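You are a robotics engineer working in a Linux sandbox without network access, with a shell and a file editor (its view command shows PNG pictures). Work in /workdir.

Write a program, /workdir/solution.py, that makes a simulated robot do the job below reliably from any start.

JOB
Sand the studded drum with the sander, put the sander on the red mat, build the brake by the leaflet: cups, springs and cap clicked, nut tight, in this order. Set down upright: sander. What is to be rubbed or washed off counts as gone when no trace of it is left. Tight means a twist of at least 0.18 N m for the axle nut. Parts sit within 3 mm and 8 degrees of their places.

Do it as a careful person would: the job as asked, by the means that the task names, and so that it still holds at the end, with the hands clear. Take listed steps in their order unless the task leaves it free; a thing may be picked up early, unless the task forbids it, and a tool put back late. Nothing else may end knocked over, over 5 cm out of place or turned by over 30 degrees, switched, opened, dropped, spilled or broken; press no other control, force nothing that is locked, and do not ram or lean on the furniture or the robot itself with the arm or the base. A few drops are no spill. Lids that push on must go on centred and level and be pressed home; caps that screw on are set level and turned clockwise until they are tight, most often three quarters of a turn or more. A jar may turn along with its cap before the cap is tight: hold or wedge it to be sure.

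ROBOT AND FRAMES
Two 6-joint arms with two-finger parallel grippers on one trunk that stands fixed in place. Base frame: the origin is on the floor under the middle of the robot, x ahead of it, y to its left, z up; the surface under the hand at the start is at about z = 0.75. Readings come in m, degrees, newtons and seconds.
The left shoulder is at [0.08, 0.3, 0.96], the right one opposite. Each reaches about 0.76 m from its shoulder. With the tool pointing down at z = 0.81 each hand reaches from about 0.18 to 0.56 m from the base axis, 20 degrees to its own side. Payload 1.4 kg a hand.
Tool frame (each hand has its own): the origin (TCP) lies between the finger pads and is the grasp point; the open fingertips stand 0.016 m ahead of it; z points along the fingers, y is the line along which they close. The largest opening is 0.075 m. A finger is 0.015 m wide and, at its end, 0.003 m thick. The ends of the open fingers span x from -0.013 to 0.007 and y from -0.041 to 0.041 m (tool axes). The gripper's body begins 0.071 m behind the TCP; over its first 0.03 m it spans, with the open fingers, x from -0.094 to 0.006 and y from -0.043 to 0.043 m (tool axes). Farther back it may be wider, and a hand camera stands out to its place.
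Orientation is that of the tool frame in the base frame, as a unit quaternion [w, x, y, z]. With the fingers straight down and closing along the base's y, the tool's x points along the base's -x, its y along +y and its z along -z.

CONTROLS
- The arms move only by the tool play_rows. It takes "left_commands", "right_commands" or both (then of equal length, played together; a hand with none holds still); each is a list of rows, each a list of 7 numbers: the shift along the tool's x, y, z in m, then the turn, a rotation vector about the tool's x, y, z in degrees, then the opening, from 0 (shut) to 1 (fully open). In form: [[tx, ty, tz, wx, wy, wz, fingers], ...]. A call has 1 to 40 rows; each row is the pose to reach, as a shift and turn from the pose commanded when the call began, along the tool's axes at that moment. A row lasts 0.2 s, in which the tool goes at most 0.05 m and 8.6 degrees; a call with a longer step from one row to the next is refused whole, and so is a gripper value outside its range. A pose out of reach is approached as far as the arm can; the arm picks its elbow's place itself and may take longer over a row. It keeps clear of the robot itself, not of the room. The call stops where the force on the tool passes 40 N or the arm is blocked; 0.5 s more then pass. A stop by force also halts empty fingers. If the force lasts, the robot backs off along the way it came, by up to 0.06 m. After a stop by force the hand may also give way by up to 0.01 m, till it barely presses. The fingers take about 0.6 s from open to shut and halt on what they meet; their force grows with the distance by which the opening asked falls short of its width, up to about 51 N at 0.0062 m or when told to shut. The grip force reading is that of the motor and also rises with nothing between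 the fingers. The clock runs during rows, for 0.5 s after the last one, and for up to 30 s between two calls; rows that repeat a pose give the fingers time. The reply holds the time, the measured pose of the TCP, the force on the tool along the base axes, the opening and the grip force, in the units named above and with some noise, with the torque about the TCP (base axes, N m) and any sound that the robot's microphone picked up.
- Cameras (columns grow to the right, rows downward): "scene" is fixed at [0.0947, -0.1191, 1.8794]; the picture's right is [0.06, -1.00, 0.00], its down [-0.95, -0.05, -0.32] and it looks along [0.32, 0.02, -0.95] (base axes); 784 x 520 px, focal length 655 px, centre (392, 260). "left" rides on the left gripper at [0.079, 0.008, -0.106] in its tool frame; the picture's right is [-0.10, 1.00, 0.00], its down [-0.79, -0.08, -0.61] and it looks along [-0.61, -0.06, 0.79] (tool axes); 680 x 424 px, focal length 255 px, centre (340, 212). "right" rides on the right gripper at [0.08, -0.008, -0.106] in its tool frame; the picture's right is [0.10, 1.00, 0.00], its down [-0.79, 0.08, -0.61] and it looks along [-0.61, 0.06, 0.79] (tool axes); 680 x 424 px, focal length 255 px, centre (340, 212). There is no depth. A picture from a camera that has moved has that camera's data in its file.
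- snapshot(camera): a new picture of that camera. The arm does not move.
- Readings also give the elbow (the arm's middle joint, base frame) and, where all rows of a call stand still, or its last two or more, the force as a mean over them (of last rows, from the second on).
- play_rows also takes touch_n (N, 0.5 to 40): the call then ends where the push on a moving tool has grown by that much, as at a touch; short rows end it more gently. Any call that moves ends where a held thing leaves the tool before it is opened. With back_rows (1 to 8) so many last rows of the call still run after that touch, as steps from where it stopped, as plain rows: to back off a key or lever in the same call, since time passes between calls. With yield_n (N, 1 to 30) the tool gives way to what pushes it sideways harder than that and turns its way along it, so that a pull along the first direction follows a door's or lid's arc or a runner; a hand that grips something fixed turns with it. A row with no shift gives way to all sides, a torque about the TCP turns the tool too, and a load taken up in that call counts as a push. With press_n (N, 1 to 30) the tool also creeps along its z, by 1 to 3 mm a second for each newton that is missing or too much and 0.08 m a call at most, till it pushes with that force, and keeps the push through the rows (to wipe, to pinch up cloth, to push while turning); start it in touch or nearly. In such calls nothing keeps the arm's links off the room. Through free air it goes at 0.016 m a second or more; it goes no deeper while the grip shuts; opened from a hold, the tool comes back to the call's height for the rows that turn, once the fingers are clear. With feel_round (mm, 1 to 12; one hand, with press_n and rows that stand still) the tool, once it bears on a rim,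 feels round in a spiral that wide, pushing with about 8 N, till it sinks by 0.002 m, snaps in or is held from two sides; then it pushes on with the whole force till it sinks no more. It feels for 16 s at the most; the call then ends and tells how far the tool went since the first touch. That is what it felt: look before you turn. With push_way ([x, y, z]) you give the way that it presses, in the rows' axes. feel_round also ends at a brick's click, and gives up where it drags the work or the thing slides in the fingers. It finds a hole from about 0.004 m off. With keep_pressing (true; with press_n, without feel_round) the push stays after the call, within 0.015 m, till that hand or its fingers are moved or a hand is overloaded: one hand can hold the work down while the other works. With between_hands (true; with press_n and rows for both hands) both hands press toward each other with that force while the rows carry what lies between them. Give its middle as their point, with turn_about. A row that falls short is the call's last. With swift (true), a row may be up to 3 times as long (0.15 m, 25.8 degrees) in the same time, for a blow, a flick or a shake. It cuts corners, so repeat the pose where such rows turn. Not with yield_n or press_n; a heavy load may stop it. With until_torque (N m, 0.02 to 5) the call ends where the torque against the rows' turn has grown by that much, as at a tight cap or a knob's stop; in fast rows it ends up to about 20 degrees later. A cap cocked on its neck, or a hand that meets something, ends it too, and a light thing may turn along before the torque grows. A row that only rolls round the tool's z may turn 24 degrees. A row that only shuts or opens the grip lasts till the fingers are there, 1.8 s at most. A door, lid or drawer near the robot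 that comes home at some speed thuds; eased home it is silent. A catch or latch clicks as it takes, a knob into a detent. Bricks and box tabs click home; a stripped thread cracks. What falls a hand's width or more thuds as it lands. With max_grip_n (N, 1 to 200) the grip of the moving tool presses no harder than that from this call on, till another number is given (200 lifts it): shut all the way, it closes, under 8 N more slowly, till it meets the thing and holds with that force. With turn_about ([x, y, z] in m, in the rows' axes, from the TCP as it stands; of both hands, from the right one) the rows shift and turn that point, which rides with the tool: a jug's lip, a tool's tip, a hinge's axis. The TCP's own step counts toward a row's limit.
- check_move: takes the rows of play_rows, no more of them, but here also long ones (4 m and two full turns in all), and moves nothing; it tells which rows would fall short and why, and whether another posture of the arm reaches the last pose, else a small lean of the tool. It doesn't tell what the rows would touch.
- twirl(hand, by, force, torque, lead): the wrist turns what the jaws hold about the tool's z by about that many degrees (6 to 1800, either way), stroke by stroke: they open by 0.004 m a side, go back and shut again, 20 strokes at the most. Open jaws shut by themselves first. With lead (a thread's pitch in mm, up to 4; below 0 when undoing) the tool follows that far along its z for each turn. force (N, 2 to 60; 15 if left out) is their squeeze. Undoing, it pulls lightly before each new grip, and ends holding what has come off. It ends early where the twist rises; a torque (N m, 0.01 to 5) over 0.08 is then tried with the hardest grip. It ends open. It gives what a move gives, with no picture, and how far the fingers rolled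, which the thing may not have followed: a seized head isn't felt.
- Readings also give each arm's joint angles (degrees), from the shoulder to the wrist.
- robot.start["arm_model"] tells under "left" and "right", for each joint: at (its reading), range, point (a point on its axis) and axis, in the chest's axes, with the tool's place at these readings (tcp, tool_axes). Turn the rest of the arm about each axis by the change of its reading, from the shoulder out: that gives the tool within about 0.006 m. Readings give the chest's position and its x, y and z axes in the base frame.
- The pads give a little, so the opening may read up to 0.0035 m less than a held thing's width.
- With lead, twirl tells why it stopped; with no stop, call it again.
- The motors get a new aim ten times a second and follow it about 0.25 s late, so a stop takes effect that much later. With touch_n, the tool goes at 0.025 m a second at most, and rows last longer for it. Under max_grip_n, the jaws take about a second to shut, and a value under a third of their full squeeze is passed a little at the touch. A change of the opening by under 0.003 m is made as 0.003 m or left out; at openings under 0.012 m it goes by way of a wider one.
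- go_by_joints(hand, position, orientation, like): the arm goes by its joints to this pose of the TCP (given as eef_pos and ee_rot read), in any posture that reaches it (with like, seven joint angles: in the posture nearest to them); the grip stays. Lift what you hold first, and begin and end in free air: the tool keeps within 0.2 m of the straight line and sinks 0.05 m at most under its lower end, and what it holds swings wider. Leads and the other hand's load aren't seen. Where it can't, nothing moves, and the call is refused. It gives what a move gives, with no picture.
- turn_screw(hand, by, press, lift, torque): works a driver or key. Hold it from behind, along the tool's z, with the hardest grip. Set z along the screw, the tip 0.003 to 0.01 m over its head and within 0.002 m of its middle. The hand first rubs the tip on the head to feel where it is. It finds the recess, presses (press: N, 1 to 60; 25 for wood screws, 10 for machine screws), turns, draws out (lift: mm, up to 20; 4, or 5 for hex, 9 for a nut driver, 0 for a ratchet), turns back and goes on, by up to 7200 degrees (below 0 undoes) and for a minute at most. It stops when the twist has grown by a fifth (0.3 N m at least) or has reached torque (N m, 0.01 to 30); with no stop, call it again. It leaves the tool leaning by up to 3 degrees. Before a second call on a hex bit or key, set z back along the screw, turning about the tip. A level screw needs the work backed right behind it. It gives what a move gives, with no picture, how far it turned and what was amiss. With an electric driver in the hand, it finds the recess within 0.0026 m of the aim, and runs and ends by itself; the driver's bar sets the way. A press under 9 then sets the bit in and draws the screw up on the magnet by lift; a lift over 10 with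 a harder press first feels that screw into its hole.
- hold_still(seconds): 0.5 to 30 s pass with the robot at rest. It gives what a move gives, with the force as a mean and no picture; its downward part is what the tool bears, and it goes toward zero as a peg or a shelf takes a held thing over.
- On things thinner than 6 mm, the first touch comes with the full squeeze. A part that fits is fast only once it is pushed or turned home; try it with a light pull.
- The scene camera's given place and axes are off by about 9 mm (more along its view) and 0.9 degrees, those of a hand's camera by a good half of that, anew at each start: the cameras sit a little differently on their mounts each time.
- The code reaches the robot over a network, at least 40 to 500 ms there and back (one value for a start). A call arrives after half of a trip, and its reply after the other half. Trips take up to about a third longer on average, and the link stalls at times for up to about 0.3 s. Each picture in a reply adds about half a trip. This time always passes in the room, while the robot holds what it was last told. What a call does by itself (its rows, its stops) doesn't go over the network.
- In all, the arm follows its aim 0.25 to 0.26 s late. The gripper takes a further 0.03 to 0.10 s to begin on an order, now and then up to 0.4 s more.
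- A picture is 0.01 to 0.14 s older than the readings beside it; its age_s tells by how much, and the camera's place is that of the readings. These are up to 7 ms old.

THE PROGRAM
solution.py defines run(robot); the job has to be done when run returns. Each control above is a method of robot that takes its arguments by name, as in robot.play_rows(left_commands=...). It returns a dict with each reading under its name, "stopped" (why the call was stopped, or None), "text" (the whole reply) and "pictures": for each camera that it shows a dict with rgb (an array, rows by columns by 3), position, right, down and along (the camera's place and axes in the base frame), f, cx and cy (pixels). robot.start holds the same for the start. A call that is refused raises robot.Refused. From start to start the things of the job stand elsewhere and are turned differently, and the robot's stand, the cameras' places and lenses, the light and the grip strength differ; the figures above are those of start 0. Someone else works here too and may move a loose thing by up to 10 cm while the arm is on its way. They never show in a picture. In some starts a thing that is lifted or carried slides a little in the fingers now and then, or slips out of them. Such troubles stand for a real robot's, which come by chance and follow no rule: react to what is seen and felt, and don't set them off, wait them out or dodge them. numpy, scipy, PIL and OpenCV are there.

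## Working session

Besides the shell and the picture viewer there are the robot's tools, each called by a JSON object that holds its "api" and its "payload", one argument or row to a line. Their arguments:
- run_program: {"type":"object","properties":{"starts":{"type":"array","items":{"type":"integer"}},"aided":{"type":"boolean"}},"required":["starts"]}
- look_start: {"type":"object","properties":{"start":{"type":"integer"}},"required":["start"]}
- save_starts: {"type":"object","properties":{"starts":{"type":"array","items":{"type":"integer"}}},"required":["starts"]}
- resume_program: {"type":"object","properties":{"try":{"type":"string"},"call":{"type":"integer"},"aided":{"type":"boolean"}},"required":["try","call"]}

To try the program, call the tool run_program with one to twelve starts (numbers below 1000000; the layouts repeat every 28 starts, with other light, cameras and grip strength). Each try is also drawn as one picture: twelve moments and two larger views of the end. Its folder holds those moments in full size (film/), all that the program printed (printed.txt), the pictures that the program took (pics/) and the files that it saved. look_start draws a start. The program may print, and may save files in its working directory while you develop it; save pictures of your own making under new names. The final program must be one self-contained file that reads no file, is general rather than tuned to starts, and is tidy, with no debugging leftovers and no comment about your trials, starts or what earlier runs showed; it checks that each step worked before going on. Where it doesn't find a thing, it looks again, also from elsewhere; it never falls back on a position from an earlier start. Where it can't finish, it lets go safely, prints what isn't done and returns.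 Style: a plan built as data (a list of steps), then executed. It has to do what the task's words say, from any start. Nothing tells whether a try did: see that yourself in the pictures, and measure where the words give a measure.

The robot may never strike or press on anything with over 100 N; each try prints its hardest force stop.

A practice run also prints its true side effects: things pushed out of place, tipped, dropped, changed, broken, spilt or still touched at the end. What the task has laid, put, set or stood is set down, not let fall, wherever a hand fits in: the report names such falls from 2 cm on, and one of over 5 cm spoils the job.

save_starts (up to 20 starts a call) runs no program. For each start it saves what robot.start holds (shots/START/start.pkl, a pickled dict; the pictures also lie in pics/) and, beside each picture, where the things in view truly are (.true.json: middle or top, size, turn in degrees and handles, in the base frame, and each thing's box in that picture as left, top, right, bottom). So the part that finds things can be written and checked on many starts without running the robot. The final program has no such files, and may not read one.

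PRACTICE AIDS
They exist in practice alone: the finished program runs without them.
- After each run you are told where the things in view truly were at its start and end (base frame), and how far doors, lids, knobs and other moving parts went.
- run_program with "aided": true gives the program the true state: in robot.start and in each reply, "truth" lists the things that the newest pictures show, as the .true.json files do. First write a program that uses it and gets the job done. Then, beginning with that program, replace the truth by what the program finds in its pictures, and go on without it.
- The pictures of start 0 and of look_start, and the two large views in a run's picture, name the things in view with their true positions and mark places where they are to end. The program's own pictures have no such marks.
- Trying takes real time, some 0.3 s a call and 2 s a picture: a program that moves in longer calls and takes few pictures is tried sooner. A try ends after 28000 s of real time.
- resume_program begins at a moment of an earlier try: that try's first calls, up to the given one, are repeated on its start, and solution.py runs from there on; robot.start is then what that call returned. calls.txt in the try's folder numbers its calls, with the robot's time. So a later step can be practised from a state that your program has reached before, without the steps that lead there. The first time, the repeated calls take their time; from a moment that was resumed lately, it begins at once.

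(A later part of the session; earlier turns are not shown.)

```bash
cd /workdir; cat src/l_moves.py src/h_room.py
```

```text
# ---------------------------------------------------------------------------------------------
# Taking, setting down, fitting and pressing.
# ---------------------------------------------------------------------------------------------

GRIP_POINT = np.array([0.0, 0.0, 11.0])
RESTING = np.array([2.0, 2.0, 0.3, 0.1, 0.1, 3.0])


def grip(cell, thing, leg):
    hand, grasp = leg.hand, leg.grasp
    thing.base = thing.base @ inv(thing.pose) @ leg.source
    jaws = min(grasp.width + thing.kind.spare, FULL_OPENING)

    def at(back):
        return backed(thing.pose @ grasp.pose, back)

    cell.travel(hand, cell.room(hand).clear_of(at(0), 50), min(jaws + 20, FULL_OPENING))
    if not cell.look(hand, [thing], 24):
        raise Lost(thing)
    hand.go(at(24), 12, jaws)
    if not cell.look(hand, [thing], 8):
        raise Lost(thing)
    hand.settle(at(22), GRIP_POINT, (2.0, 4), 3)
    hand.go(at(0), 6)
    hand.settle(at(0), GRIP_POINT, (1.8, 1.2))
    if finger_height(at(0), jaws) < 2:
        hand.bears, hand.push = GRIP_POINT, -3 * UP
        hand.follow([hand.joints_for(shift(z=-2) @ at(0))] * 2)
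    hand.play([hand.aim], 0)
    off, hand.push = pose_step(inv(hand.pose) @ at(0)), np.zeros(3)
    LOG("took", thing.kind.name, hand.side, "off", off, "opening", hand.opening, hand.force)
    if not -5 < hand.opening - grasp.width < 3:
        hand.play([hand.aim], jaws)
        raise Lost(thing)
    hand.held, hand.grasp = thing, grasp
    pivot = shift(*GRIP_POINT) @ ry(angle_of(*(way_back(hand.pose) @ hand.pose[:3, :3])[[2, 0]]))
    thing.put(step_pose(off * [1, 0, 1, 0, 1, 0]) @ inv(grasp.pose), [1.5, 0.6, 1.5, 3.0, 3.0, 1.5], hand, pivot)


def take(cell, thing, leg):
    hand = leg.hand
    grip(cell, thing, leg)
    hand.weight, hand.bears = thing.kind.weight, apply(thing.base, thing.kind.middle)
    hand.go(cell.room(hand).raised(hand.pose, hand.pose[2, 3] + 35), 12)
    cell.look(hand, [thing])


def let_go(hand, spare):
    hand.weight, hand.held = 0.0, None
    hand.relax()
    hand.play([hand.aim], hand.opening + spare)


def tool_for(hand, pose):
    """The pose of the tool at which what it holds is at a pose."""
    return pose @ inv(hand.held.pose) @ hand.pose


def set_down(cell, hand, pose):
    thing = hand.held
    cell.travel(hand, tool_for(hand, shift(z=25) @ pose))
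    cell.look(hand, [thing])
    hand.go(tool_for(hand, shift(z=5) @ pose), 8)
    hand.settle(tool_for(hand, shift(z=4) @ pose), GRIP_POINT, (2, 2), 3)
    hand.push = -1.5 * UP
    hand.go(tool_for(hand, shift(z=-1) @ pose), 3)
    miss = (thing.pose - pose)[:3, 3]
    LOG("down", miss, hand.force)
    let_go(hand, thing.kind.spare)
    thing.put(shift(*miss[:2]) @ pose, RESTING)
    cell.back_off(hand, 35)
    if not cell.look(hand, [thing], 16):
        raise Lost(thing)


def fetch(cell, thing, goals, fitting=True):
    """Takes a thing so that it can be brought to one of some poses; gives that last leg."""
    for _ in range(10):
        leg = route(cell, thing, goals, fitting)
        if leg.hand.held is not thing:
            take(cell, thing, leg)
        elif leg.final:
            return leg
        else:
            set_down(cell, leg.hand, leg.target)
    raise Failed(f"no good hold on the {thing.kind.name}")


def put_aside(cell, thing, allowed=lambda spot: True):
    """Sets a thing down on an open part of the bench."""
    spots = [spot for spot, _ in bench_spots(cell, thing, allowed)]
    if not spots:
        raise Failed(f"there is no room for the {thing.kind.name}")
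    leg = fetch(cell, thing, (np.array(spots)[:, None] @ thing.kind.turns[::len(thing.kind.turns) // 12 + 1]).reshape(-1, 4, 4), False)
    set_down(cell, leg.hand, leg.target)


@dataclass(eq=False)
class Seat:
    """Where a part belongs, in the plate's frame."""
    kind: Kind
    poses: np.ndarray
    entry: float          # how far above that it meets its mate
    clear: float = 20.0   # from how much higher it has to come straight down
    point: tuple = (0, 0, 0)   # the point of it that is steered
    slack: float = 2.3    # how far above it may stop
    forces: tuple = ()    # with which it is pressed home
    clicks: bool = False
    spare: float = 5.0    # how far the jaws open to let it go


class Insertion:
    """Lowers a held thing to a depth above a pose on the plate."""

    def __init__(self, cell, thing, seat, goal, depth=0.0):
        self.cell, self.thing, self.hand, self.seat, self.goal, self.depth = cell, thing, thing.holder, seat, goal, depth
        self.point = apply(goal, seat.point)

    def at(self, height, aside=(0, 0), tilt=(0, 0)):
        moved = shift(*self.point + [*aside, height]) @ turn([*tilt, 0]) @ shift(*-self.point)
        return tool_for(self.hand, self.cell.plate.pose @ moved @ self.goal)

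    @property
    def off(self):
        return apply(inv(self.cell.plate.pose) @ self.thing.pose, self.seat.point) - self.point

    @property
    def down(self):
        return self.off[2] < self.depth + self.seat.slack

    def look(self):
        self.cell.look(self.hand, [*self.cell.marks, self.thing])

    def hover(self, height, aside, tolerance, tries):
        point = apply(inv(self.hand.pose) @ self.thing.pose, self.seat.point)
        self.hand.settle(self.at(height, aside), point, tolerance, tries)

    def sink(self, aside, force=3.0, step=8.0):
        """Goes down by a short stretch; a hard push is let up again at once. Tells how far it got."""
        hand, before, aims = self.hand, self.off[2], []
        hand.bears = apply(inv(hand.pose) @ self.thing.pose, self.thing.kind.middle)
        strengths = (force, force, force, 3, 3) if force > 3 else (3,) * 4 if hand.push.any() else (0, 0, 1.5, 3, 3)
        for share, strength in zip((0.4, 0.75, 1, 1, 1), strengths):
            hand.push = -strength * UP
            aims += hand.lead([hand.joints_for(self.at(max(before - share * step, self.depth - 2), aside))])
        trouble = hand.play(aims, swift=force > 3)
        LOG("sink", np.array(aside), force, self.off, pose_step(inv(self.cell.plate.pose) @ self.thing.pose @ inv(self.goal))[3:], hand.force, TT(self.thing), (trouble or "")[:40])
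        return before - self.off[2]

    def approach(self):
        """Comes over the entry; gives the doubt that is left about its place, which is widest along the line of sight."""
        height = self.seat.entry + self.seat.clear
        self.cell.travel(self.hand, self.at(height))
        self.look()
        self.hover(height, (0, 0), (2, 4), 2)
        sight = unit((inv(self.cell.plate.pose) @ self.hand.eye)[:2, 3] - self.point[:2])
        return np.array([sight / 2.0, [sight[1] / 1.1, -sight[0] / 1.1]])

    def rise(self, height, aside):
        self.hand.push = np.zeros(3)
        self.hand.go(self.at(height, aside), 8)

    def enter(self):
        """Taps about the entry, at the likeliest places first, till the thing goes in."""
        entry, asides = self.seat.entry, np.mgrid[-6:6.1:0.5, -6:6.1:0.5].reshape(2, -1).T
        chances = np.exp(-0.5 * np.square(asides @ self.approach().T).sum(1))
        for attempt in range(24):
            aside = asides[chances.argmax()]
            self.rise(entry + 5, aside)
            if attempt % 4 == 0:
                self.look()
            self.hover(entry + 3.5, aside, (0.8, 2.5), 4)
            while self.sink(aside) > 2 and not self.down and self.off[2] > entry - 4:
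                pass
            if self.down or self.off[2] < entry - 4:
                return
            chances *= 1 - 0.7 * np.exp(-np.square(asides - self.off[:2]).sum(1) / 1.2)
        raise Failed(f"the {self.thing.kind.name} does not go in")

    def slide(self):
        """Follows the mate down, pushing as hard as the fit asks."""
        force, moved_at = 3.0, 3.0
        while force < 36:
            gain = self.sink(self.off[:2] * 0.6, force, 12.0)
            if gain > 1.5:
                moved_at = force
            if gain < 5:
                if self.off[2] < self.depth + 7 and gain <= 1.5 and force > moved_at:
                    self.look()
                    if self.down:
                        return
                force += 3
        raise Failed(f"the {self.thing.kind.name} is stuck")

    def run(self):
        try:
            self.enter()
            if not self.down:
                self.slide()
        except (Lost, NoWay):
            raise
        except Failed:
            self.withdraw()
            raise

    def withdraw(self):
        self.rise(self.seat.entry + self.seat.clear, self.off[:2])


def stiff_way(side, joints, point, most=10.0):
    """The way to push down on a point: leaning towards the line from the wrist, which would give way otherwise."""
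    line = point - link_poses(side, joints)[3][:3, 3]
    slant = np.radians(min(angle_of(-line[2], np.hypot(*line[:2])), most))
    return unit(line * [1, 1, 0]) * np.sin(slant) - UP * np.cos(slant)


def bear_down(hand, forces):
    """Pushes down and lets up again, ever harder, till something clicks."""
    start, clicks = hand.pose, hand.clicks
    way = stiff_way(hand.side, hand.joints, apply(forward(hand.side, hand.joints), hand.bears))
    for force in forces:
        sunk = min(apply(hand.pose, hand.bears)[2] - apply(start, hand.bears)[2], 0)
        joints, aims = hand.joints_for(shift(z=sunk) @ start), []
        for strength in (6, 6, force, force, force, force, 3):
            hand.push = strength * way
            aims += hand.lead([joints])
        trouble = hand.play(aims, swift=True)
        LOG("bear", force, (trouble or "")[:60], hand.force, apply(hand.pose, hand.bears) - apply(start, hand.bears))
        if hand.clicks > clicks or trouble:
            break
    hand.relax()


def press(cell, thing, forces):
    """Presses a thing home with the fingertips of a hand, and gives that hand."""
    rooms = {hand: cell.room(hand, [thing]) for hand in cell.hands}
    pairs = [(hand, touch) for hand in cell.hands for touch in thing.kind.touches]
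    places = thing.pose @ thing.kind.turns
    holds = Holds(rooms, pairs, places[None], 0, [touch.cost + hand.parked / 2 for hand, touch in pairs])
    while not holds.check(0, holds.best[0].argmin()):
        pass
    pair = holds.best[0].argmin()
    if holds.best[0, pair] == np.inf:
        raise Failed(f"no way to press the {thing.kind.name}")
    (hand, touch), turned = pairs[pair], thing.kind.turns[holds.turn(0, pair)]
    LOG("press", holds.best[0, pair], hand.side, lean(touch.pose), heading(touch.pose[:3, 2]))

    def at(height):
        return shift(z=height) @ thing.pose @ turned @ touch.pose

    cell.travel(hand, at(20), touch.width)
    cell.look(hand, [*cell.marks, thing])
    hand.go(at(5), 8)
    cell.look(hand, [*cell.marks, thing])
    hand.settle(at(4), TIP_EDGE, (0.9, 2))
    hand.bears, hand.push = TIP_EDGE, -2.5 * UP
    hand.follow([hand.joints_for(at(height)) for height in (2, 0, -1, -1)])
    LOG("on", apply(inv(thing.pose) @ hand.pose, TIP_EDGE))
    bear_down(hand, forces)
    cell.back_off(hand, 35)
    return hand
# ---------------------------------------------------------------------------------------------
# Room: what stands in the arms' way, and ways round it.
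# ---------------------------------------------------------------------------------------------


def cloud(faces, spacing=3.0):
    """Points all over some triangles."""
    counts = np.ceil(np.linalg.norm(faces - np.roll(faces, 1, 1), axis=2).max(1) / spacing + 1e-6).astype(int)
    points = []
    for n in np.unique(counts):
        shares = np.array([(i, j, n - i - j) for i in range(n + 1) for j in range(n + 1 - i)]) / n
        points.append((shares @ faces[counts == n]).reshape(-1, 3))
    points = np.concatenate(points)
    return points[np.unique(np.round(points / spacing * 1.2).astype(int), axis=0, return_index=True)[1]]


FINGER_CLOUDS = {s: np.r_[cloud(shape.faces[shape.faces[..., 2].min(1) > -4], 2.2), cloud(shape.faces, 7)]
                 for s, shape in FINGERS.items()}
FINGER_CORNERS = np.unique(FINGERS[1].faces.reshape(-1, 3), axis=0)
HAND_BALLS = np.array([(x, y, -86, 15) for x in np.linspace(-81, -7, 6) for y in np.linspace(-30, 30, 5)]
                      + [(x, y, -62, 9) for x in np.linspace(-72, -3, 6) for y in (-25, 25)]
                      + [(-44, y, z, 38) for y, z in ((-12, -115), (12, -115), (0, -140), (0, -166))]
                      + [(x, 0, -114, 14) for x in (10, 30, 50)] + [(84, y, -112, 24) for y in (-8, 8)], float)
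ALL_ROUND = unit(cloud(prism(box(-1, 1, -1, 1), -1, 1, GREY).faces, 0.6))
ARM_RADIUS, WAY_MARGIN = 42.0, 18.0
PLATFORM = np.array([168.0, 132.0])   # x of the front edge and z of the top of the robot's own stand


def finger_points(opening):
    return np.concatenate([points + [0, s * opening / 2, 0] for s, points in FINGER_CLOUDS.items()])


def finger_height(poses, opening):
    """How high the fingers' lowest point is over the bench."""
    up = poses[..., 2, :3].copy()
    up[..., 1] = -np.abs(up[..., 1])
    return (up @ FINGER_CORNERS.T).min(-1) + up[..., 1] * opening / 2 + poses[..., 2, 3]


def way_back(pose):
    """The way back from a pose of the tool: as upright as the jaws allow."""
    closing = pose[..., :3, 1]
    return unit(UP - closing * closing[..., 2:])


def backed(pose, distance):
    moved = pose.copy()
    moved[..., :3, 3] += way_back(pose) * distance
    return moved


def strain(joints):
    """The cost of a posture: near the arm's full stretch, near a joint's end, or far twisted."""
    room = np.minimum(joints - JOINT_RANGE[0], JOINT_RANGE[1] - joints)
    ends = (np.clip(1 - room / [20, 20, 35, 20, 20, 15], 0, 1) ** 2).sum(-1) * 3
    return np.nan_to_num(ends + np.abs(joints[..., 4] - 90) / 90 + np.abs(joints[..., 5]) / 150, nan=np.inf, posinf=np.inf)


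class Room:
    """The obstacles for one hand, as points; load: points of what it holds, in the tool's frame."""

    def __init__(self, hand, points, load=np.zeros((0, 3))):
        self.side, self.load = hand.side, load
        self.unfoot, self.error = inv(hand.foot(hand.belief.mean)), hand.error(hand.belief.mean)
        self.tree = cKDTree(points, balanced_tree=False, compact_nodes=True)

    def gap(self, points, radii=0.0, far=20.0):
        bound = far + np.max(radii)
        distances = self.tree.query(points, eps=0.05, distance_upper_bound=bound)[0]
        return (distances.clip(0, bound) - radii).min(-1, initial=far)

    def joints(self, poses):
        """The joint angles for poses; NaN where the arm cannot take them or the hand meets the robot or the bench."""
        joints = inverse(self.side, self.unfoot @ poses)
        both = np.stack([joints, joints - self.error])
        fits = np.asarray(((both > JOINT_RANGE[0] + 2) & (both < JOINT_RANGE[1] - 2)).all((0, -1)))
        centres, radii = apply(poses[fits], HAND_BALLS[:, :3]), HAND_BALLS[:, 3]
        stand = np.linalg.norm(np.maximum(centres[..., ::2] - PLATFORM, 0), axis=-1)
        foot = np.linalg.norm(np.maximum(centres - shoulder(self.side), [-np.inf, -np.inf, 0]), axis=-1) - 108
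        fits[fits] = (np.minimum.reduce([stand, foot, centres[..., 2] + 8]) - radii).min(-1) > 3
        return np.where(fits[..., None], joints, np.nan)

    def arm_gap(self, poses, joints):
        elbow, wrist, swing = (link[..., :3, 3] for link in link_poses(self.side, joints)[2:5])
        centres = np.concatenate([np.linspace(elbow, wrist, 8), np.linspace(wrist, swing, 3)[1:]])
        return np.minimum(self.gap(np.moveaxis(centres, 0, -2), ARM_RADIUS),
                          self.gap(apply(poses, HAND_BALLS[:, :3]), HAND_BALLS[:, 3]))

    def free(self, poses, opening):
        """The least free space round the arm, the fingers and the load, for each of some poses."""
        joints = self.joints(poses)
        points = apply(poses, np.r_[finger_points(opening)[::3], self.load])
        gaps = np.minimum.reduce([self.arm_gap(poses, np.nan_to_num(joints)), self.gap(points), points[..., 2].min(-1)])
        return np.where(np.isnan(joints).any(-1), -100.0, gaps)

    def bounds(self, poses, opening):
        """What speaks against the tool's being at poses, as far as the arm and the bench go."""
        height = finger_height(poses, opening)
        costs, open_ones = np.full(height.shape, np.inf), (height > -0.6) & (poses[..., 2, 2] < -0.1)
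        costs[open_ones] = strain(self.joints(poses[open_ones])) + np.clip(1 - height[open_ones] / 1.5, 0, None) / 2
        open_ones = costs < np.inf
        costs[open_ones] += np.where(np.isnan(self.joints(backed(poses[open_ones], 25))).any(-1), np.inf, 0)
        return costs

    def crowding(self, pose, opening):
        """What speaks against a pose, and the way to it, for the things around."""
        arm = self.arm_gap(pose, self.joints(pose))
        if arm < 3:
            return np.inf
        fingers = self.gap(apply(np.stack([pose, backed(pose, 10)]), finger_points(opening)), far=6).min()
        return np.inf if fingers < 1.4 else 2 * max(1 - arm / 15, 0) + 2 * max(1 - fingers / 5, 0)

    def raised(self, pose, height, opening=None):
        """The pose at no less than a height, moved aside as far as the arm and, given an opening, the room need."""
        asides = np.r_[[[0, 0]], *(ring(radius, 8) for radius in (15, 35, 60, 100, 140))]
        outward = rz(heading(pose[:3, 3] - shoulder(self.side)))
        poses = np.repeat(pose[None], len(asides), 0)
        poses[:, :3, 3] += apply(outward, np.c_[asides, np.full(len(asides), max(height - pose[2, 3], 0))])
        costs = np.linalg.norm(asides, axis=1) + np.where(np.isnan(self.joints(poses)).any(1), np.inf, 0)
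        near = np.argsort(costs, kind="stable")[:17]
        if opening is not None and costs[near[0]] < np.inf:
            costs[near] -= 4 * self.free(poses[near], opening)
        return poses[near[costs[near].argmin()]] if costs[near[0]] < np.inf else pose

    def clear_of(self, pose, distance):
        """The pose drawn back from a grasp by a distance, or by as much of it as the arm can."""
        poses = np.array([backed(pose, share * distance) for share in (1, 0.85, 0.7, 0.5, 0.3, 0)])
        return poses[np.isnan(self.joints(poses)).any(1).argmin()]

    def stretch(self, first, second):
        """Poses between two, evenly spread in the joints."""
        ends = inverse(self.side, self.unfoot @ np.stack([first, second]))
        if np.isnan(ends).any():
            return second[None]
        count = int(max(row_count(first, second, 20), np.abs(ends[1] - ends[0]).max() / 5)) + 1
        return inv(self.unfoot) @ forward(self.side, np.linspace(*ends, count + 1)[1:])

    def way(self, start, goal, opening):
        """Poses that lead to a goal, as low as the room allows; None if there is no way."""
        ends = np.stack([start, goal])
        spaces = self.free(ends, opening)
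        if spaces[1] < -5:
            return None
        best, least = None, -15.0
        for height in [None, *np.arange(ends[:, 2, 3].min() + 25, 380, 25)]:
            stops = [start, goal] if height is None else [start, *(self.raised(end, height, opening) for end in ends), goal]
            poses = np.concatenate([self.stretch(*pair) for pair in itertools.pairwise(stops)])
            distances = np.linalg.norm(poses[:, None, :3, 3] - ends[:, :3, 3], axis=2)
            needed = np.where(spaces > -100, spaces - 3 + 0.25 * distances, np.where(distances < 30, -100, WAY_MARGIN))
            gaps = self.free(poses, opening)
            spare = (gaps - needed.min(1).clip(None, WAY_MARGIN)).min()
            if spare >= 0:
                return poses
            if spare > least + 1 and gaps.min() > min(spaces.min() - 2, 3):
                best, least = poses, spare
        return best
```

```bash
cd /workdir; cat src/g_hand.py src/i_kinds.py
```

```text
# ---------------------------------------------------------------------------------------------
# A hand: where it truly is, and how its soft, sticky joints are brought to a pose.
# ---------------------------------------------------------------------------------------------

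FULL_OPENING = 75.0
JOINT_RANGE = np.array([[-140, -80, 24, -84, 8, -114], [80, 112, 170, 84, 172, 114]])
USUAL_TORQUES = np.array([0, 9, 5, 0.7, 0, 0])
PLAY = 0.18
ERROR_SIGMA = np.array([[1.0, 0.8, 0.8, 2.2, 1.8, 2.2],       # of the joints' zeros
                        [0.0, 0.03, 0.04, 0.15, 0.15, 0.2],   # of their bend under 1 N m
                        [0.04, 0.03, 0.02, 0.02, 0.04, 0.04]])  # of their backlash
ERROR_MEAN = np.array([[0.0] * 6, [0.0, 0.045, 0.03, 0.6, 0.7, 0.3], [0.16, 0.04, 0.0, 0.0, 0.07, 0.06]])
WOBBLE = np.array([0.05, 0.04, 0.05, 0.12, 0.12, 0.12])

# z; x of the edge on the camera's side and of the far edge; y of the inner and the outer face
FINGER_SECTIONS = [(-49, 6.3, -67.1, 3.1, 23.4), (-39, 6.3, -56.2, 2.6, 19.3), (-27, 6.3, -44.4, 2.0, 14.3),
                   (-15, 6.3, -33.5, 1.5, 9.0), (-3, 6.2, -23.1, 0.95, 6.0), (7, 6.2, -14.6, 0.5, 4.5),
                   (14, 6.2, -8.6, 0.2, 3.2), (16, 5.5, -6.2, 0.3, 2.9), (17, 4.2, -4.1, 0.6, 2.3)]
FINGERS = {s: loft([[(x, s * y, z) for x, y in [(far, inner), (near, inner), (near, outer), (far, outer)][::s]]
                    for z, near, far, inner, outer in FINGER_SECTIONS], BLACK, ends=(0, 1)) for s in (1, -1)}
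PALM = (prism(box(-95, 8, -66, 66), -84, -49, BLACK) + prism(box(-85, -10, -34, 34), -250, -84, BLACK)).faces
STALK = (prism(box(0, 70, -10, 10), -126, -102, BLACK) + prism(box(62, 104, -32, 32), -134, -92, BLACK)).faces
BEAM = prism(ring(48, 6), -0.15, 1.15, BLACK).faces


def read_pose(reply, side):
    pose = shift(*np.array(reply[f"{side}_eef_pos"]) * 1000 - BENCH)
    pose[:3, :3] = Rotation.from_quat(np.roll(reply[f"{side}_ee_rot"], -1)).as_matrix()
    return pose


class Gripper:
    """Where a hand, its fingers and its camera truly are, given the readings."""

    def __init__(self, belief, side, start):
        self.belief, self.side = belief, side
        self.mount = inv(read_pose(start, side)) @ Picture(start["pictures"][side]).told
        self.joints = np.delete(start[f"{side}_joint angles"], 2)
        self.slack = np.zeros(6)
        belief.reset((side, "errors"), ERROR_SIGMA.ravel(), ERROR_MEAN.ravel())
        belief.reset((side, "wobble"), WOBBLE)
        belief.reset((side, "foot"), [4.0, 3.0, 2.0, 0.3, 0.5, 0.0])
        belief.reset((side, "mount"), [4.5, 3.5, 4.5, 0.3, 0.3, 0.3])
        belief.reset((side, "jaws"), [0.2])
        self.opening = FULL_OPENING
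        self.weight, self.bears = 0.0, np.zeros(3)   # of the load, and where on the tool it hangs
        self.push = np.zeros(3)                      # the force that the tool is to put on what it touches
        self.read(start)

    def read(self, reply, way=()):
        """Takes in a reply; way: joint angles that the arm has passed since the last one."""
        joints = inverse(self.side, read_pose(reply, self.side))
        told = np.delete(reply[f"{self.side}_joint angles"], 2)
        if not np.abs(joints - told).max() < 0.5:
            joints = told
        steps = np.diff([self.joints, *way, joints], axis=0)
        for step in steps:
            self.slack = np.clip(self.slack + step / PLAY, -1, 1)
        kept = np.exp(-np.abs(steps).sum(0) / 12)
        self.belief.fade((self.side, "wobble"), kept, WOBBLE * np.sqrt(1 - kept ** 2))
        opening = reply[f"{self.side}_opening"] * 1000
        if opening != self.opening:
            self.belief.reset((self.side, "jaws"), [0.1 if opening > FULL_OPENING - 0.5 else 0.4 if opening else 3.0])
        self.joints, self.opening = joints, opening
        self.force = np.array(reply[f"{self.side}_ft_force"])
        self.torque = np.array(reply[f"{self.side}_wrist_torque"])
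        self.terms = self.error_terms(joints, self.slack)

    def burden(self, joints):
        """The torques on the joints from the load and from the push."""
        point = apply(forward(self.side, joints), self.bears)
        return joint_torques(self.side, joints, -self.weight * UP - self.push, point)

    def error_terms(self, joints, slack):
        torques = weight_torques(self.side, joints) + self.burden(joints) - USUAL_TORQUES
        return np.hstack([np.eye(6), np.diag(torques), -np.diag(slack)])

    def error(self, x):
        blocks = self.belief.blocks
        return self.terms @ x[blocks[self.side, "errors"]] + x[blocks[self.side, "wobble"]]

    def frame(self, x):
        links = link_poses(self.side, self.joints + self.error(x))
        motion, turns = np.zeros((6, len(x))), screws(self.side, links)
        motion[:, self.belief.blocks[self.side, "errors"]] = turns @ self.terms
        motion[:, self.belief.blocks[self.side, "wobble"]] = turns
        motion[:, self.belief.blocks[self.side, "foot"]] = adjoint(shift(*shoulder(self.side)))
        return self.foot(x) @ links[-1], motion

    def foot(self, x):
        place = shift(*shoulder(self.side))
        return place @ step_pose(x[self.belief.blocks[self.side, "foot"]]) @ inv(place)

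    def camera(self, x):
        return self.belief.stepped(x, (self.side, "mount"), self.mount, shift(*self.mount[:3, 3]), self.frame)

    def finger(self, sign, x):
        (pose, motion), block = self.frame(x), self.belief.blocks[self.side, "jaws"]
        motion[:3, block] = sign * pose[:3, 1:2] / 2
        return pose @ shift(y=sign * (self.opening + x[block][0]) / 2), motion

    @property
    def pose(self):
        return self.frame(self.belief.mean)[0]

    @property
    def eye(self):
        return self.camera(self.belief.mean)[0]

    @property
    def body(self):
        return apply(self.pose, PALM)

    @property
    def solid(self):
        """All of the hand and the arm that may hide things from another camera."""
        joints = [link[:3, 3] for link in link_poses(self.side, self.joints)[1:5]]
        fingers = [apply(sight.frame(self.belief.mean)[0], sight.shape.faces) for sight in self.sights]
        arm = [apply(along(*pair), BEAM * [1, 1, np.linalg.norm(pair[1] - pair[0])]) for pair in itertools.pairwise(joints)]
        return np.concatenate([self.body, apply(self.pose, STALK), *fingers, *arm])

    @property
    def sights(self):
        return [Sight(shape, functools.partial(self.finger, sign)) for sign, shape in FINGERS.items()]


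ROWS_PER_CALL, ROW_SHIFT, ROW_TURN = 40, 42.0, 7.5
FRICTION = np.array([0.35, 0.9, 0.6, 0.45, 0.45, 0.45])          # how far each joint trails its aim
STIFFNESS = np.array([1.4, 1.4, 1.4, 0.175, 0.175, 0.175])       # N m for each degree that it trails


class Failed(Exception):
    """A step did not work."""


class Lost(Failed):
    """A thing is not where it was thought to be."""

    def __init__(self, thing):
        super().__init__(f"the {thing.kind.name} is not where it should be")
        self.thing = thing


class NoWay(Failed):
    """A hand has not moved, as there is no free way."""


def between(first, second, share):
    """The pose that is a share of the way from one pose to another."""
    return first @ step_pose(share * pose_step(inv(first) @ second))


def row_count(first, second, pace):
    step = pose_step(inv(first) @ second)
    return max(np.linalg.norm(step[:3]) / min(pace, ROW_SHIFT), np.linalg.norm(step[3:]) / ROW_TURN)


class Hand(Gripper):
    stays = False   # where it is, while the other one moves

    def __init__(self, robot, belief, side):
        super().__init__(belief, side, robot.start)
        self.robot, self.aim, self.jaws, self.synced = robot, self.joints.copy(), FULL_OPENING, False
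        self.ahead, self.bias = np.zeros(6), np.zeros(6)
        self.held, self.grasp, self.parked, self.clicks = None, None, False, 0

    def joints_for(self, pose):
        """The readings at which the tool is truly at a pose."""
        joints = inverse(self.side, inv(self.foot(self.belief.mean)) @ pose)
        if np.isnan(joints).any():
            raise Failed(f"the {self.side} arm is too short")
        errors = self.belief.mean[self.belief.blocks[self.side, "errors"]]
        return joints - self.error(self.belief.mean) - (self.error_terms(joints, self.slack) - self.terms) @ errors

    def play(self, aims, jaws=None, **options):
        """Sends joint aims as rows, and tells why the robot stopped, if it did."""
        self.jaws = self.jaws if jaws is None else float(np.clip(jaws, 0, FULL_OPENING))
        rows, stride = [], 3.0 if options.get("swift") else 1.05
        for last, aim in zip([self.aim, *aims], aims):
            count = int(row_count(forward(self.side, last), forward(self.side, aim), ROW_SHIFT) / stride) + 1
            rows += list(np.linspace(last, aim, count + 1)[1:])
        for first in range(0, len(rows), ROWS_PER_CALL):
            batch = np.clip(rows[first:first + ROWS_PER_CALL], JOINT_RANGE[0] - 4, JOINT_RANGE[1] + 3)
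            origin = inv(forward(self.side, self.aim))
            commands = [[*pose_step(origin @ forward(self.side, aim)) / [1e3, 1e3, 1e3, 1, 1, 1], self.jaws / FULL_OPENING]
                        for aim in batch]
            reply = self.call(self.robot.play_rows, **{f"{self.side}_commands": np.array(commands).tolist()}, **options)
            way = list(itertools.accumulate(batch, lambda q, aim: np.clip(q, aim - FRICTION, aim + FRICTION),
                                            initial=self.joints))
            self.read(reply, way if not reply["stopped"] and np.abs(batch - self.aim).max() > 4 else ())
            self.aim = batch[-1]
            trouble = reply["stopped"] or next((reply[key] for key in reply if "out of reach" in key), None)
            if trouble:
                self.aim, self.synced = self.joints.copy(), False
            self.check_hold()
            if trouble:
                return trouble
        return None

    def call(self, control, **arguments):
        try:
            self.reply = control(**arguments)
        except self.robot.Refused as refusal:
            raise Failed(f"the {self.side} arm refused a move: {refusal}") from None
        self.clicks += "snap" in str(self.reply.get("heard"))
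        return self.reply

    def check_hold(self):
        if self.held and (self.opening < max(self.grasp.width - 7, self.grasp.width / 3) or "left the tool" in str(self.reply["stopped"])):
            thing, self.held = self.held, None
            raise Lost(thing)

    def jump(self, aim):
        """Gives the robot a joint aim outright, and tells why it stopped, if it did."""
        pose = forward(self.side, aim)
        quaternion = np.roll(Rotation.from_matrix(pose[:3, :3]).as_quat(), 1)
        self.read(self.call(self.robot.go_by_joints, hand=self.side, position=((pose[:3, 3] + BENCH) / 1000).tolist(),
                            orientation=quaternion.tolist(), like=np.insert(aim, 2, 0).tolist()))
        self.synced = not self.reply["stopped"]
        self.aim = aim if self.synced else self.joints.copy()
        self.check_hold()
        return self.reply["stopped"]

    def relax(self):
        """Stops pushing, and stays where it is."""
        self.push = np.zeros(3)
        self.follow([self.joints])

    def sync(self):
        """In free air: the robot's own aim is unknown after a stop."""
        if not self.synced:
            self.jump(self.aim)

    def lead(self, way):
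        """Aims that draw the joints along a way: each runs ahead by its friction and by its burden."""
        aims = []
        for last, joints in zip([self.joints, *way], way):
            self.ahead = np.clip(self.ahead + 6 * (joints - last), -FRICTION, FRICTION)
            aims.append(joints + self.ahead + self.bias - self.burden(joints) / STIFFNESS)
        return aims

    def follow(self, way, jaws=None, **options):
        return self.play(self.lead(way), jaws, **options)

    def line(self, goal, pace=ROW_SHIFT, start=None):
        """The joint readings along a straight line to a pose."""
        start = self.pose if start is None else start
        count = max(1, int(np.ceil(row_count(start, goal, pace))))
        return [self.joints_for(between(start, goal, k / count)) for k in range(1, count + 1)]

    def go(self, goal, pace=ROW_SHIFT, jaws=None, **options):
        return self.follow(self.line(goal, pace), jaws, **options)

    def settle(self, goal, point=(0, 0, 0), tolerance=(1.0, 1.0), tries=6):
        """Brings a point of the tool to where a pose has it, within tolerances sideways and in height."""
        for attempt in range(tries + 1):
            miss = apply(goal, point) - apply(self.pose, point)
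            off = np.hypot(*miss[:2]) / tolerance[0], abs(miss[2]) / tolerance[1]
            if max(off) < 1 or attempt == tries:
                return max(off)
            self.play([self.nudge(self.joints_for(goal))])

    def nudge(self, target):
        """The aim that works the joints, which have stuck short of a target, on towards it."""
        error = target - self.joints
        self.ahead = np.clip(np.where(error * self.ahead < 0, 0.4 * self.ahead, self.ahead) + 3 * error, -FRICTION, FRICTION)
        self.bias += np.where(np.abs(self.ahead) == FRICTION, 0.3 * error.clip(-1, 1), 0)
        return target + self.ahead + self.bias - self.burden(target) / STIFFNESS

    @property
    def points(self):
        """Points all over the hand and the forearm."""
        elbow, wrist, swing = (link[:3, 3] for link in link_poses(self.side, self.joints)[2:5])
        centres = np.r_[apply(self.pose, HAND_BALLS[:, :3]), np.linspace(elbow, wrist, 8), [swing]]
        radii = np.r_[HAND_BALLS[:, 3], [ARM_RADIUS] * 9]
        skin = centres[:, None] + radii[:, None, None] * ALL_ROUND
        return np.r_[skin.reshape(-1, 3), apply(self.pose, finger_points(self.opening))]

    def snapshot(self):
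        return Picture(self.robot.snapshot(camera=self.side)["pictures"][self.side])


def tool_pose(position, yaw, pitch, roll=0.0):
    """The fingers point down, then are raised by pitch towards the heading yaw."""
    return shift(*position) @ rz(yaw) @ ry(180 - pitch) @ rz(roll)


# ---------------------------------------------------------------------------------------------
# Kinds of things, and the ways to take hold of them.
# ---------------------------------------------------------------------------------------------


@dataclass(eq=False)
class Grasp:
    pose: np.ndarray    # of the tool, in the thing's frame
    width: float
    cost: float = 0.0
    last: float = 0.0   # the further cost of fitting the thing with this grasp
    above: float = 0.0  # how far above its seat the thing has to be let go


@functools.cache
def pinch(floor, pitch, depth=11.0):
    """The tool at a pitch, gripping the z axis `depth` ahead of the TCP, with the fingertips down to floor."""
    pose = ry(180 - pitch) @ shift(z=-depth)
    return shift(z=floor - apply(pose, FINGER_CORNERS)[:, 2].min()) @ pose


def touch(height, pitch, opening=0.0):
    """The tool at a pitch, with the lower edge of its fingertips at a height on the z axis."""
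    return Grasp(shift(z=height) @ ry(180 - pitch) @ shift(*-TIP_EDGE), opening, (pitch / 30) ** 2)


TIP_EDGE = np.array([4.6, 0.0, 16.7])
PITCHES = (0, 10, 20, 28, 35, 42, 48, 54, 61, 66)


def upright_grasps(width, floor, depth=11.0, **costs):
    return [Grasp(pinch(floor, pitch, depth), width, **costs) for pitch in PITCHES]


def spins(count):
    return rz(np.arange(count) * 360 / count)


# Paints: the mix of the logarithms of red, green and blue that is about 1 higher on a thing than on the bench.
PAINTS = {"olive": (-10.8, 24.7, -14.8), "white": (0.5, 0.6, 0.9), "grey": (-3.0, 0, 3.0), "shiny": (-0.9, 0.5, 1.9), "black": (-1.7, -0.3, 1.1),
          "dark": (-0.9, -0.4, 0.1), "red": (1.9, -3.8, 1.9), "yellow": (-2.2, 4.4, -2.2), "brass": (-5.5, 11, -5.5),
          "tan": (2.5, 1.5, 0), "rust": (3.0, 0, -2.0)}


@dataclass(eq=False)
class Kind:
    name: str
    shape: Shape
    paint: str
    turns: np.ndarray   # under which it looks the same
    grasps: list = ()
    spare: float = 12.0  # how much wider than itself the jaws come down on it
    weight: float = 0.0
    touches: list = ()   # of the fingertips, to press it home
    lies: list = (np.eye(4),)   # the poses in which it rests

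    def points(self):
        size = np.ptp(self.shape.faces)
        return cloud(self.shape.faces, 1.6 if size < 150 else 2.2 if size < 300 else 8)

    def middle(self):
        return (self.points.min(0) + self.points.max(0)) / 2


def shoe_grasps(face):
    """Across the rim and lining; face: -1 for the shoe that lies turned over."""
    return [Grasp(rz(face * angle) @ shift(y=-69.8 * face) @ rz(way) @ pinch(3.6, pitch), 6.0, abs(angle) / 80)
            for angle in (-26, -13, 13, 26) for way in (0, 180) for pitch in PITCHES[:-2]]


def spring_grasps():
    """The coil has six flats; a grip on two of them cannot roll."""
    rolls = {30: 0.0, 90: 0.0, 50: 1.0, 72: 1.0, 108: 1.0, 0: 1.5}
    return [Grasp(shift(x) @ rx(roll) @ pinch(floor, pitch, 13), 9.6, abs(x) / 60 + (3 + floor) / 3 + rolls[abs(roll)],
                  0.0 if abs(roll) == 30 else np.inf)
            for roll in {sign * roll for roll in rolls for sign in (1, -1)}
            for x in (0, -12, -20) for floor in (-3, -1.5) for pitch in PITCHES[1:]]


PLATE = Kind("plate", PLATE_SHAPE, "olive", spins(1))
LEAFLET = Kind("leaflet", LEAFLET_SHAPE, "white", spins(1))
RACK = Kind("rack", RACK_SHAPE, "tan", spins(2))
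STAND = Kind("stand", STAND_SHAPE, "tan", spins(2))
MAT = Kind("red mat", MAT_SHAPE, "red", spins(2))
SANDER = Kind("sander", SANDER_SHAPE, "yellow", spins(2),
              [Grasp(rz(90) @ pinch(18, pitch, 6), 57.0, last=abs(pitch - 30) / 15) for pitch in PITCHES]
              + upright_grasps(28, 18, 6, last=2.5))
CYLINDER = Kind("wheel cylinder", CYLINDER_SHAPE, "grey dark", spins(2),
                [Grasp(shift(x, 0, 16) @ rx(tilt) @ pinch(-4 if tilt else -7, pitch, 9), 21.7,
                       abs(tilt) / 60 + abs(x) / 6, 0.0 if abs(tilt) < 30 and not x else np.inf)
                 for x in (0, -12) for tilt in (0, -12, 12, -22, 22, -35, 35) for pitch in PITCHES])
RIGHT_SHOE = Kind("right shoe", SHOE_SHAPE, "black", spins(1), shoe_grasps(1), lies=[shift(z=14)])
LEFT_SHOE = Kind("left shoe", SHOE_SHAPE.placed(rx(180)), "black", spins(1), shoe_grasps(-1), lies=[shift(z=14)])
CUP = Kind("cup", CUP_SHAPE, "brass", spins(24),
           [grasp for floor in (2.5, 5) for grasp in upright_grasps(17, floor, cost=floor / 10)]
           + upright_grasps(17, 8, 13, cost=1.0, last=2.0, above=5.5),
           touches=[touch(12, pitch) for pitch in PITCHES[1:]])
SPRING = Kind("spring", SPRING_SHAPE, "red", spins(2), spring_grasps(), 7.0, lies=[shift(z=5.2) @ rx(72), shift(z=16.2)],
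              touches=[replace(straddle, pose=rx(roll) @ rz(skew) @ straddle.pose, cost=straddle.cost + abs(skew) / 30 + abs(roll) / 15)
                       for skew in (0, -15, 15, -30, 30) for roll in (0, -8, 8) for pitch in PITCHES[1:]
                       for straddle in [touch(3.5, pitch, 6.0 / np.cos(np.radians(skew)))]])
BEARING = Kind("bearing", BEARING_SHAPE, "grey", spins(24), upright_grasps(42, 2.5) + upright_grasps(42, 7, 13, cost=0.5, above=7.0),
               touches=[touch(12, pitch, 29) for pitch in PITCHES])
SPACER = Kind("spacer", SPACER_SHAPE, "dark", spins(24), upright_grasps(26.7, 20, 6))
DRUM = Kind("drum", DRUM_SHAPE, "grey rust", spins(4), 
            [Grasp(rz(skew) @ grasp.pose, grasp.width, abs(skew) / 30) for skew in (0, -12, 12) for grasp in upright_grasps(55.6, 73, 5)])
WASHER = Kind("washer", WASHER_SHAPE, "grey shiny", spins(24), 
              upright_grasps(32, -1.5, 13, above=4.0) + upright_grasps(32, 0, 13, cost=0.5, above=2.5), 8.0,
              lies=[np.eye(4), shift(z=12)])
NUT = Kind("nut", NUT_SHAPE, "brass", spins(6), upright_grasps(21.8, 2.5))
CAP = Kind("cap", CAP_SHAPE, "grey shiny", spins(24), upright_grasps(49.7, 10, 8), touches=[touch(30, pitch) for pitch in PITCHES[1:]])
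```

```bash
cd /workdir; cat tmp/run16.py; cat tmp/e; cat tmp/lg2.sh; cat src/m_sand.py src/o_nut.py
```

```text
def check_found(cell,T):
    o=[]
    for th in cell.things:
        c=[(np.linalg.norm(apply(th.pose,K.middle)-apply(q,K.middle)),min(np.linalg.norm(pose_step(inv(th.pose@u)@q)[3:]) for u in K.turns)) for K,q in map(truth_pose,T) if K is th.kind]
        if c: d,a=min(c); o.append(f'{d:.0f}' if d<12 and a<15 else f'{th.kind.name}!{d:.0f}/{a:.0f}')
    W=truth_pose(next(t for t in T if t['name']=='axle washer'))[1]@rz(90)@shift(180,35,-12)
    LOG('CHECK',pose_step(inv(W)@cell.plate.pose)[[0,1,5]],*o)
def run(robot):
    global TRUTH; TRUTH=False
    robot=start_dev(robot); T=list(robot.truth or []); snap=Hand.snapshot; ws=Watcher.snapshot
    def wrapped(f):
        def g(s): p=f(s); T.extend(robot.truth or []); return p
        return g
    Hand.snapshot=wrapped(snap); Watcher.snapshot=wrapped(ws); V0=View.__init__
    def vi(s,p,eye,hiders,doubt=.5): V0(s,p,eye,hiders,doubt); robot.note('view',dict(eye=eye,hiders=hiders.astype(np.float32),doubt=doubt))
    View.__init__=vi
    try:
        cell=Cell(robot); survey(cell); save_state(cell,'surveyed')
    except Exception: LOG(_tb.format_exc()[-400:])
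    robot.note('truth',dict(T=T,plate=cell.plate and cell.plate.pose))
    if T and cell.plate: check_found(cell,T)
#!/bin/bash
cd /workdir; export OMP_NUM_THREADS=1; (echo "import sys; sys.path.insert(0,'/workdir/tmp')"; echo "from ed import *"; cat) | python -
#!/bin/bash
cd /workdir; R=${1:--}; [ "$R" = "-" ] && R=$(ls runs | tail -1); grep -v '   T ' runs/$R*/log.txt | sed 's/\.0,/,/g; s/\.0\]/]/g; s/  */ /g; s/\[ /[/g; s/\. / /g; s/, /,/g' | cut -c1-${3:-170} | tail -${2:-60}


# ---------------------------------------------------------------------------------------------
# Sanding: the drum's cone is rubbed eighth by eighth, with the pad as flat as the arm allows.
# ---------------------------------------------------------------------------------------------

CONE_MIDDLE = np.insert(CONE.mean(0), 1, 0)
CONE_DOWN = unit(np.insert(CONE[0] - CONE[1], 1, 0))
CONE_NORMAL = np.cross(CONE_DOWN, [0, 1, 0])
EIGHTHS = 22.5 + 45 * np.arange(8)
PAD = np.c_[box(-30, 30, -16, 16), np.zeros(4)]
RUB_FORCE, RUB_DRAG, STROKES = 7.0, 0.25, 18
RUBBED = np.array([1.5, 1.5, 0, 0, 0, 1.5])   # how far the drum may shift under a rub
RUSTY = 0.2


def rubbing(drum, attitudes, angle, lift=0.0):
    """Poses of the sander, in some attitudes, whose pad touches the middle of the cone at an angle."""
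    place = drum.pose @ rz(angle)
    normal, corners = place[:3, :3] @ CONE_NORMAL, apply(attitudes, PAD)
    heights = corners @ normal
    heights -= heights.min(-1, keepdims=True)
    weights = np.exp(-heights / 2)
    weights /= weights.sum(-1, keepdims=True)
    contact = (weights[..., None] * (corners - heights[..., None] * normal)).sum(-2)
    poses = attitudes.copy()
    poses[..., :3, 3] = apply(place, CONE_MIDDLE) + lift * normal - contact
    return poses


def rubbing_attitude(cell, hand, drum, angle, tried):
    """The attitude of the held sander, unlike some that were tried, in which its pad lies flattest on the cone at an angle."""
    room, grasp = cell.room(hand), inv(hand.held.pose) @ hand.pose
    pitch, swing, roll = np.mgrid[0:66:6, -40:41:10, -90:91:15].reshape(3, -1)
    attitudes = rz(heading(drum.pose[:3, 3] - shoulder(hand.side))) @ ry(180 - pitch) @ rx(swing) @ rz(roll) @ inv(grasp)
    attitudes[:, :3, 3] = 0
    tools = np.stack([rubbing(drum, attitudes, angle + aside, lift) @ grasp for aside, lift in ((-16, 7), (16, 7), (0, 25))], 1)
    slants = np.degrees(np.arccos(attitudes[:, :3, 2] @ (drum.pose @ rz(angle))[:3, :3] @ CONE_NORMAL))
    costs = strain(room.joints(tools)).max(1) + slants / 25
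    for attitude in tried:
        costs += 2 * np.exp(-np.square(attitudes - attitude).sum((1, 2)) / 0.5)
    for k in np.argsort(costs)[:400]:
        if costs[k] < np.inf and room.free(tools[k], hand.opening).min() > 2.5:
            LOG("rub", angle, slants[k], pitch[k], swing[k], roll[k])
            return attitudes[k]
    raise Failed("a part of the drum is out of the sander's reach")


def rub(cell, hand, drum, angle, tried):
    sander, attitude = hand.held, rubbing_attitude(cell, hand, drum, angle, tried)
    tried.append(attitude)

    def at(aside, lift=0.0):
        return tool_for(hand, rubbing(drum, attitude, angle + aside, lift))

    cell.travel(hand, at(0, 25))
    if not cell.look(hand, [drum, sander], 12):
        cell.travel(hand, next(outlooks(cell, hand, apply(drum.pose, DRUM.middle)))[1])
        if not cell.look(hand, [drum], 24):
            raise Lost(drum)
        cell.travel(hand, at(0, 25))
    place, aims = (drum.pose @ rz(angle))[:3, :3], hand.lead(hand.line(at(0, 2), 8))
    hand.bears = apply(inv(hand.pose) @ sander.pose, [0, 0, 0])
    for stroke, aside in itertools.product(range(STROKES), (-5, 4, 13, 14)):
        way = (-1) ** stroke
        hand.push = RUB_FORCE * place @ (np.array([0, way * RUB_DRAG, 0]) - CONE_NORMAL)
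        aims += hand.lead([hand.joints_for(at(way * aside))])
    hand.push = np.zeros(3)
    trouble = hand.play(aims + hand.lead([hand.joints_for(at(0, lift)) for lift in (0, 10, 25)]))
    LOG("rubbed", trouble, TT(drum))
    drum.loosen(RUBBED)
    hand.sync()


def rustiness(cell, hand, drum):
    """For each eighth of the cone, how much more orange it is than the drum's bare top."""
    slant = CONE_MIDDLE + np.outer([-7, -3, 1, 5], CONE_DOWN)
    patches = apply(rz(np.add.outer(EIGHTHS, np.linspace(-15, 15, 9))), slant).reshape(8, -1, 3)
    normals, tints = apply(rz(EIGHTHS), [CONE_NORMAL]), []
    for _, pose in itertools.islice(outlooks(cell, hand, apply(drum.pose, [0, 0, 66]), 62), 6):
        cell.travel(hand, pose)
        picture = hand.snapshot()
        if not cell.look(hand, [drum], 20, picture):
            continue
        eye = inv(hand.eye)
        faces = np.concatenate([hand.body, *(apply(sight.frame(cell.belief.mean)[0], sight.shape.faces)
                                             for sight in [*hand.sights, hand.held.sight, drum.sight])])

        def orange(points):
            seen = apply(eye @ drum.pose, points.reshape(-1, 3))
            red, _, blue = picture.sample(picture.project(seen)[None])[0].T
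            shown = picture.shows(seen) & ~hidden(seen, apply(eye, faces), 4)
            return np.ma.array(np.log((red + 5) / (blue + 5)), mask=~shown).reshape(points.shape[:-1])

        tint = orange(patches) - np.ma.median(orange(np.c_[ring(41, 40), np.full(40, 66)]))
        tint[(unit(inv(eye @ drum.pose)[:3, 3] - patches) * normals).sum(-1) < 0.25] = np.ma.masked
        tints.append(tint)
        LOG("tint", np.ma.median(tint, 1).filled(np.nan).round(2).tolist(), tint.count(1).tolist())
        if np.ma.hstack(tints).count(1).min() >= 24:
            return np.ma.median(np.ma.hstack(tints), 1)
    raise Lost(drum)


# ---------------------------------------------------------------------------------------------
# The nut is run down in strokes: the leaning hand swings round the spindle like a spanner.
# ---------------------------------------------------------------------------------------------

NUT_START, NUT_SEAT, SPANNER_FLOOR, SPANNER_OPENING, STROKE = 151.0, 142.0, 145.5, 36.0, 60.0
SNUG, TIGHT = 0.09, 0.25   # N m, beyond what it takes to run the nut down


def spanner_plan(cell, nut):
    """The hand that turns the nut, and its pose on the plate at the start of a stroke."""
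    yaws, plans = np.arange(0, 360, 5), []
    for hand, pitch in itertools.product(cell.hands, PITCHES):
        room, poses = cell.room(hand, [nut]), rz(yaws) @ pinch(SPANNER_FLOOR, pitch)
        tools = cell.plate.pose @ poses
        costs = np.maximum(strain(room.joints(tools)), strain(room.joints(shift(z=10) @ tools)))
        reached = costs < np.inf
        costs[reached] += np.where(room.arm_gap(tools[reached], room.joints(tools[reached])) > 8, 0, np.inf)
        worst = np.max([np.roll(costs, k) for k in range(-1, int(STROKE / 5) + 2)], 0)
        plans.append((worst.min(), hand, poses[worst.argmin()]))
    cost, hand, start = min(plans, key=lambda plan: plan[0])
    if cost == np.inf:
        raise Failed("no hand can turn the nut")
    LOG("spanner", cost, hand.side, lean(start), heading(start[:3, 2]))
    return hand, start


def tighten(cell, nut):
    hand, start = spanner_plan(cell, nut)

    def at(angle):
        return cell.plate.pose @ rz(-angle) @ start

    def angle_at(pose):
        return wrap(heading(at(0)[:3, 1]) - heading(pose[:3, 1]))

    def swing(last, pace, rest=0, **options):
        angles = np.linspace(angle_at(hand.pose), last, int(abs(last - angle_at(hand.pose)) / pace) + 2)
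        return hand.follow([hand.joints_for(at(angle)) for angle in [*angles[1:], *[last] * rest]], **options)

    def twist():
        return hand.torque[2] - (np.median(running) if len(running) > 4 else 0.1)

    running, snug, firm = [], False, 0
    cell.travel(hand, cell.room(hand).clear_of(at(0), 25), SPANNER_OPENING)
    for stroke in range(50):
        if stroke % 6 == 0:
            nut.loosen([0, 0, 1.5, 0, 0, 4])
            cell.look(hand, [*cell.marks, nut])
        if stroke == 0:
            hand.go(at(0), 8)
        first = (angle_at(nut.pose) + 5) % STROKE - 5
        swing(first, ROW_TURN)
        hand.settle(at(first), GRIP_POINT, (2.5, 3), 2)
        hand.play([hand.aim], 0)
        if not -4 < hand.opening - NUT.grasps[0].width < 4:
            raise Failed("the nut is not in the hand")
        before = angle_at(hand.pose)
        while angle_at(hand.pose) < STROKE - 6:
            last = angle_at(hand.pose)
            stopped = swing(min(last + 11, STROKE) if snug else STROKE, 6, 4 if snug else 1, until_torque=0.6)
            LOG("turn", stroke, hand.opening, angle_at(hand.pose), hand.torque[2] * 10, twist() * 10, (stopped or "")[:60], (inv(cell.plate.pose) @ nut.pose)[2, 3])
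            snug = snug or bool(stopped) or twist() > SNUG
            firm += twist() > TIGHT or angle_at(hand.pose) < last + 1
            tight = firm >= 2 or twist() > 1.7 * TIGHT
            if tight:
                break
            hand.sync()
        running += [hand.torque[2]] * (not snug)
        nut.base = nut.base @ rz(before - angle_at(hand.pose))
        let_go(hand, SPANNER_OPENING - hand.opening)
        if tight:
            break
    cell.back_off(hand, 30)
    nut.loosen([0, 0, 1.5, 0, 0, 4])
    cell.look(hand, [*cell.marks, nut])
    if not tight or (inv(cell.plate.pose) @ nut.pose)[2, 3] > NUT_SEAT + 2.5:
        raise Failed("the nut is not tight")
```

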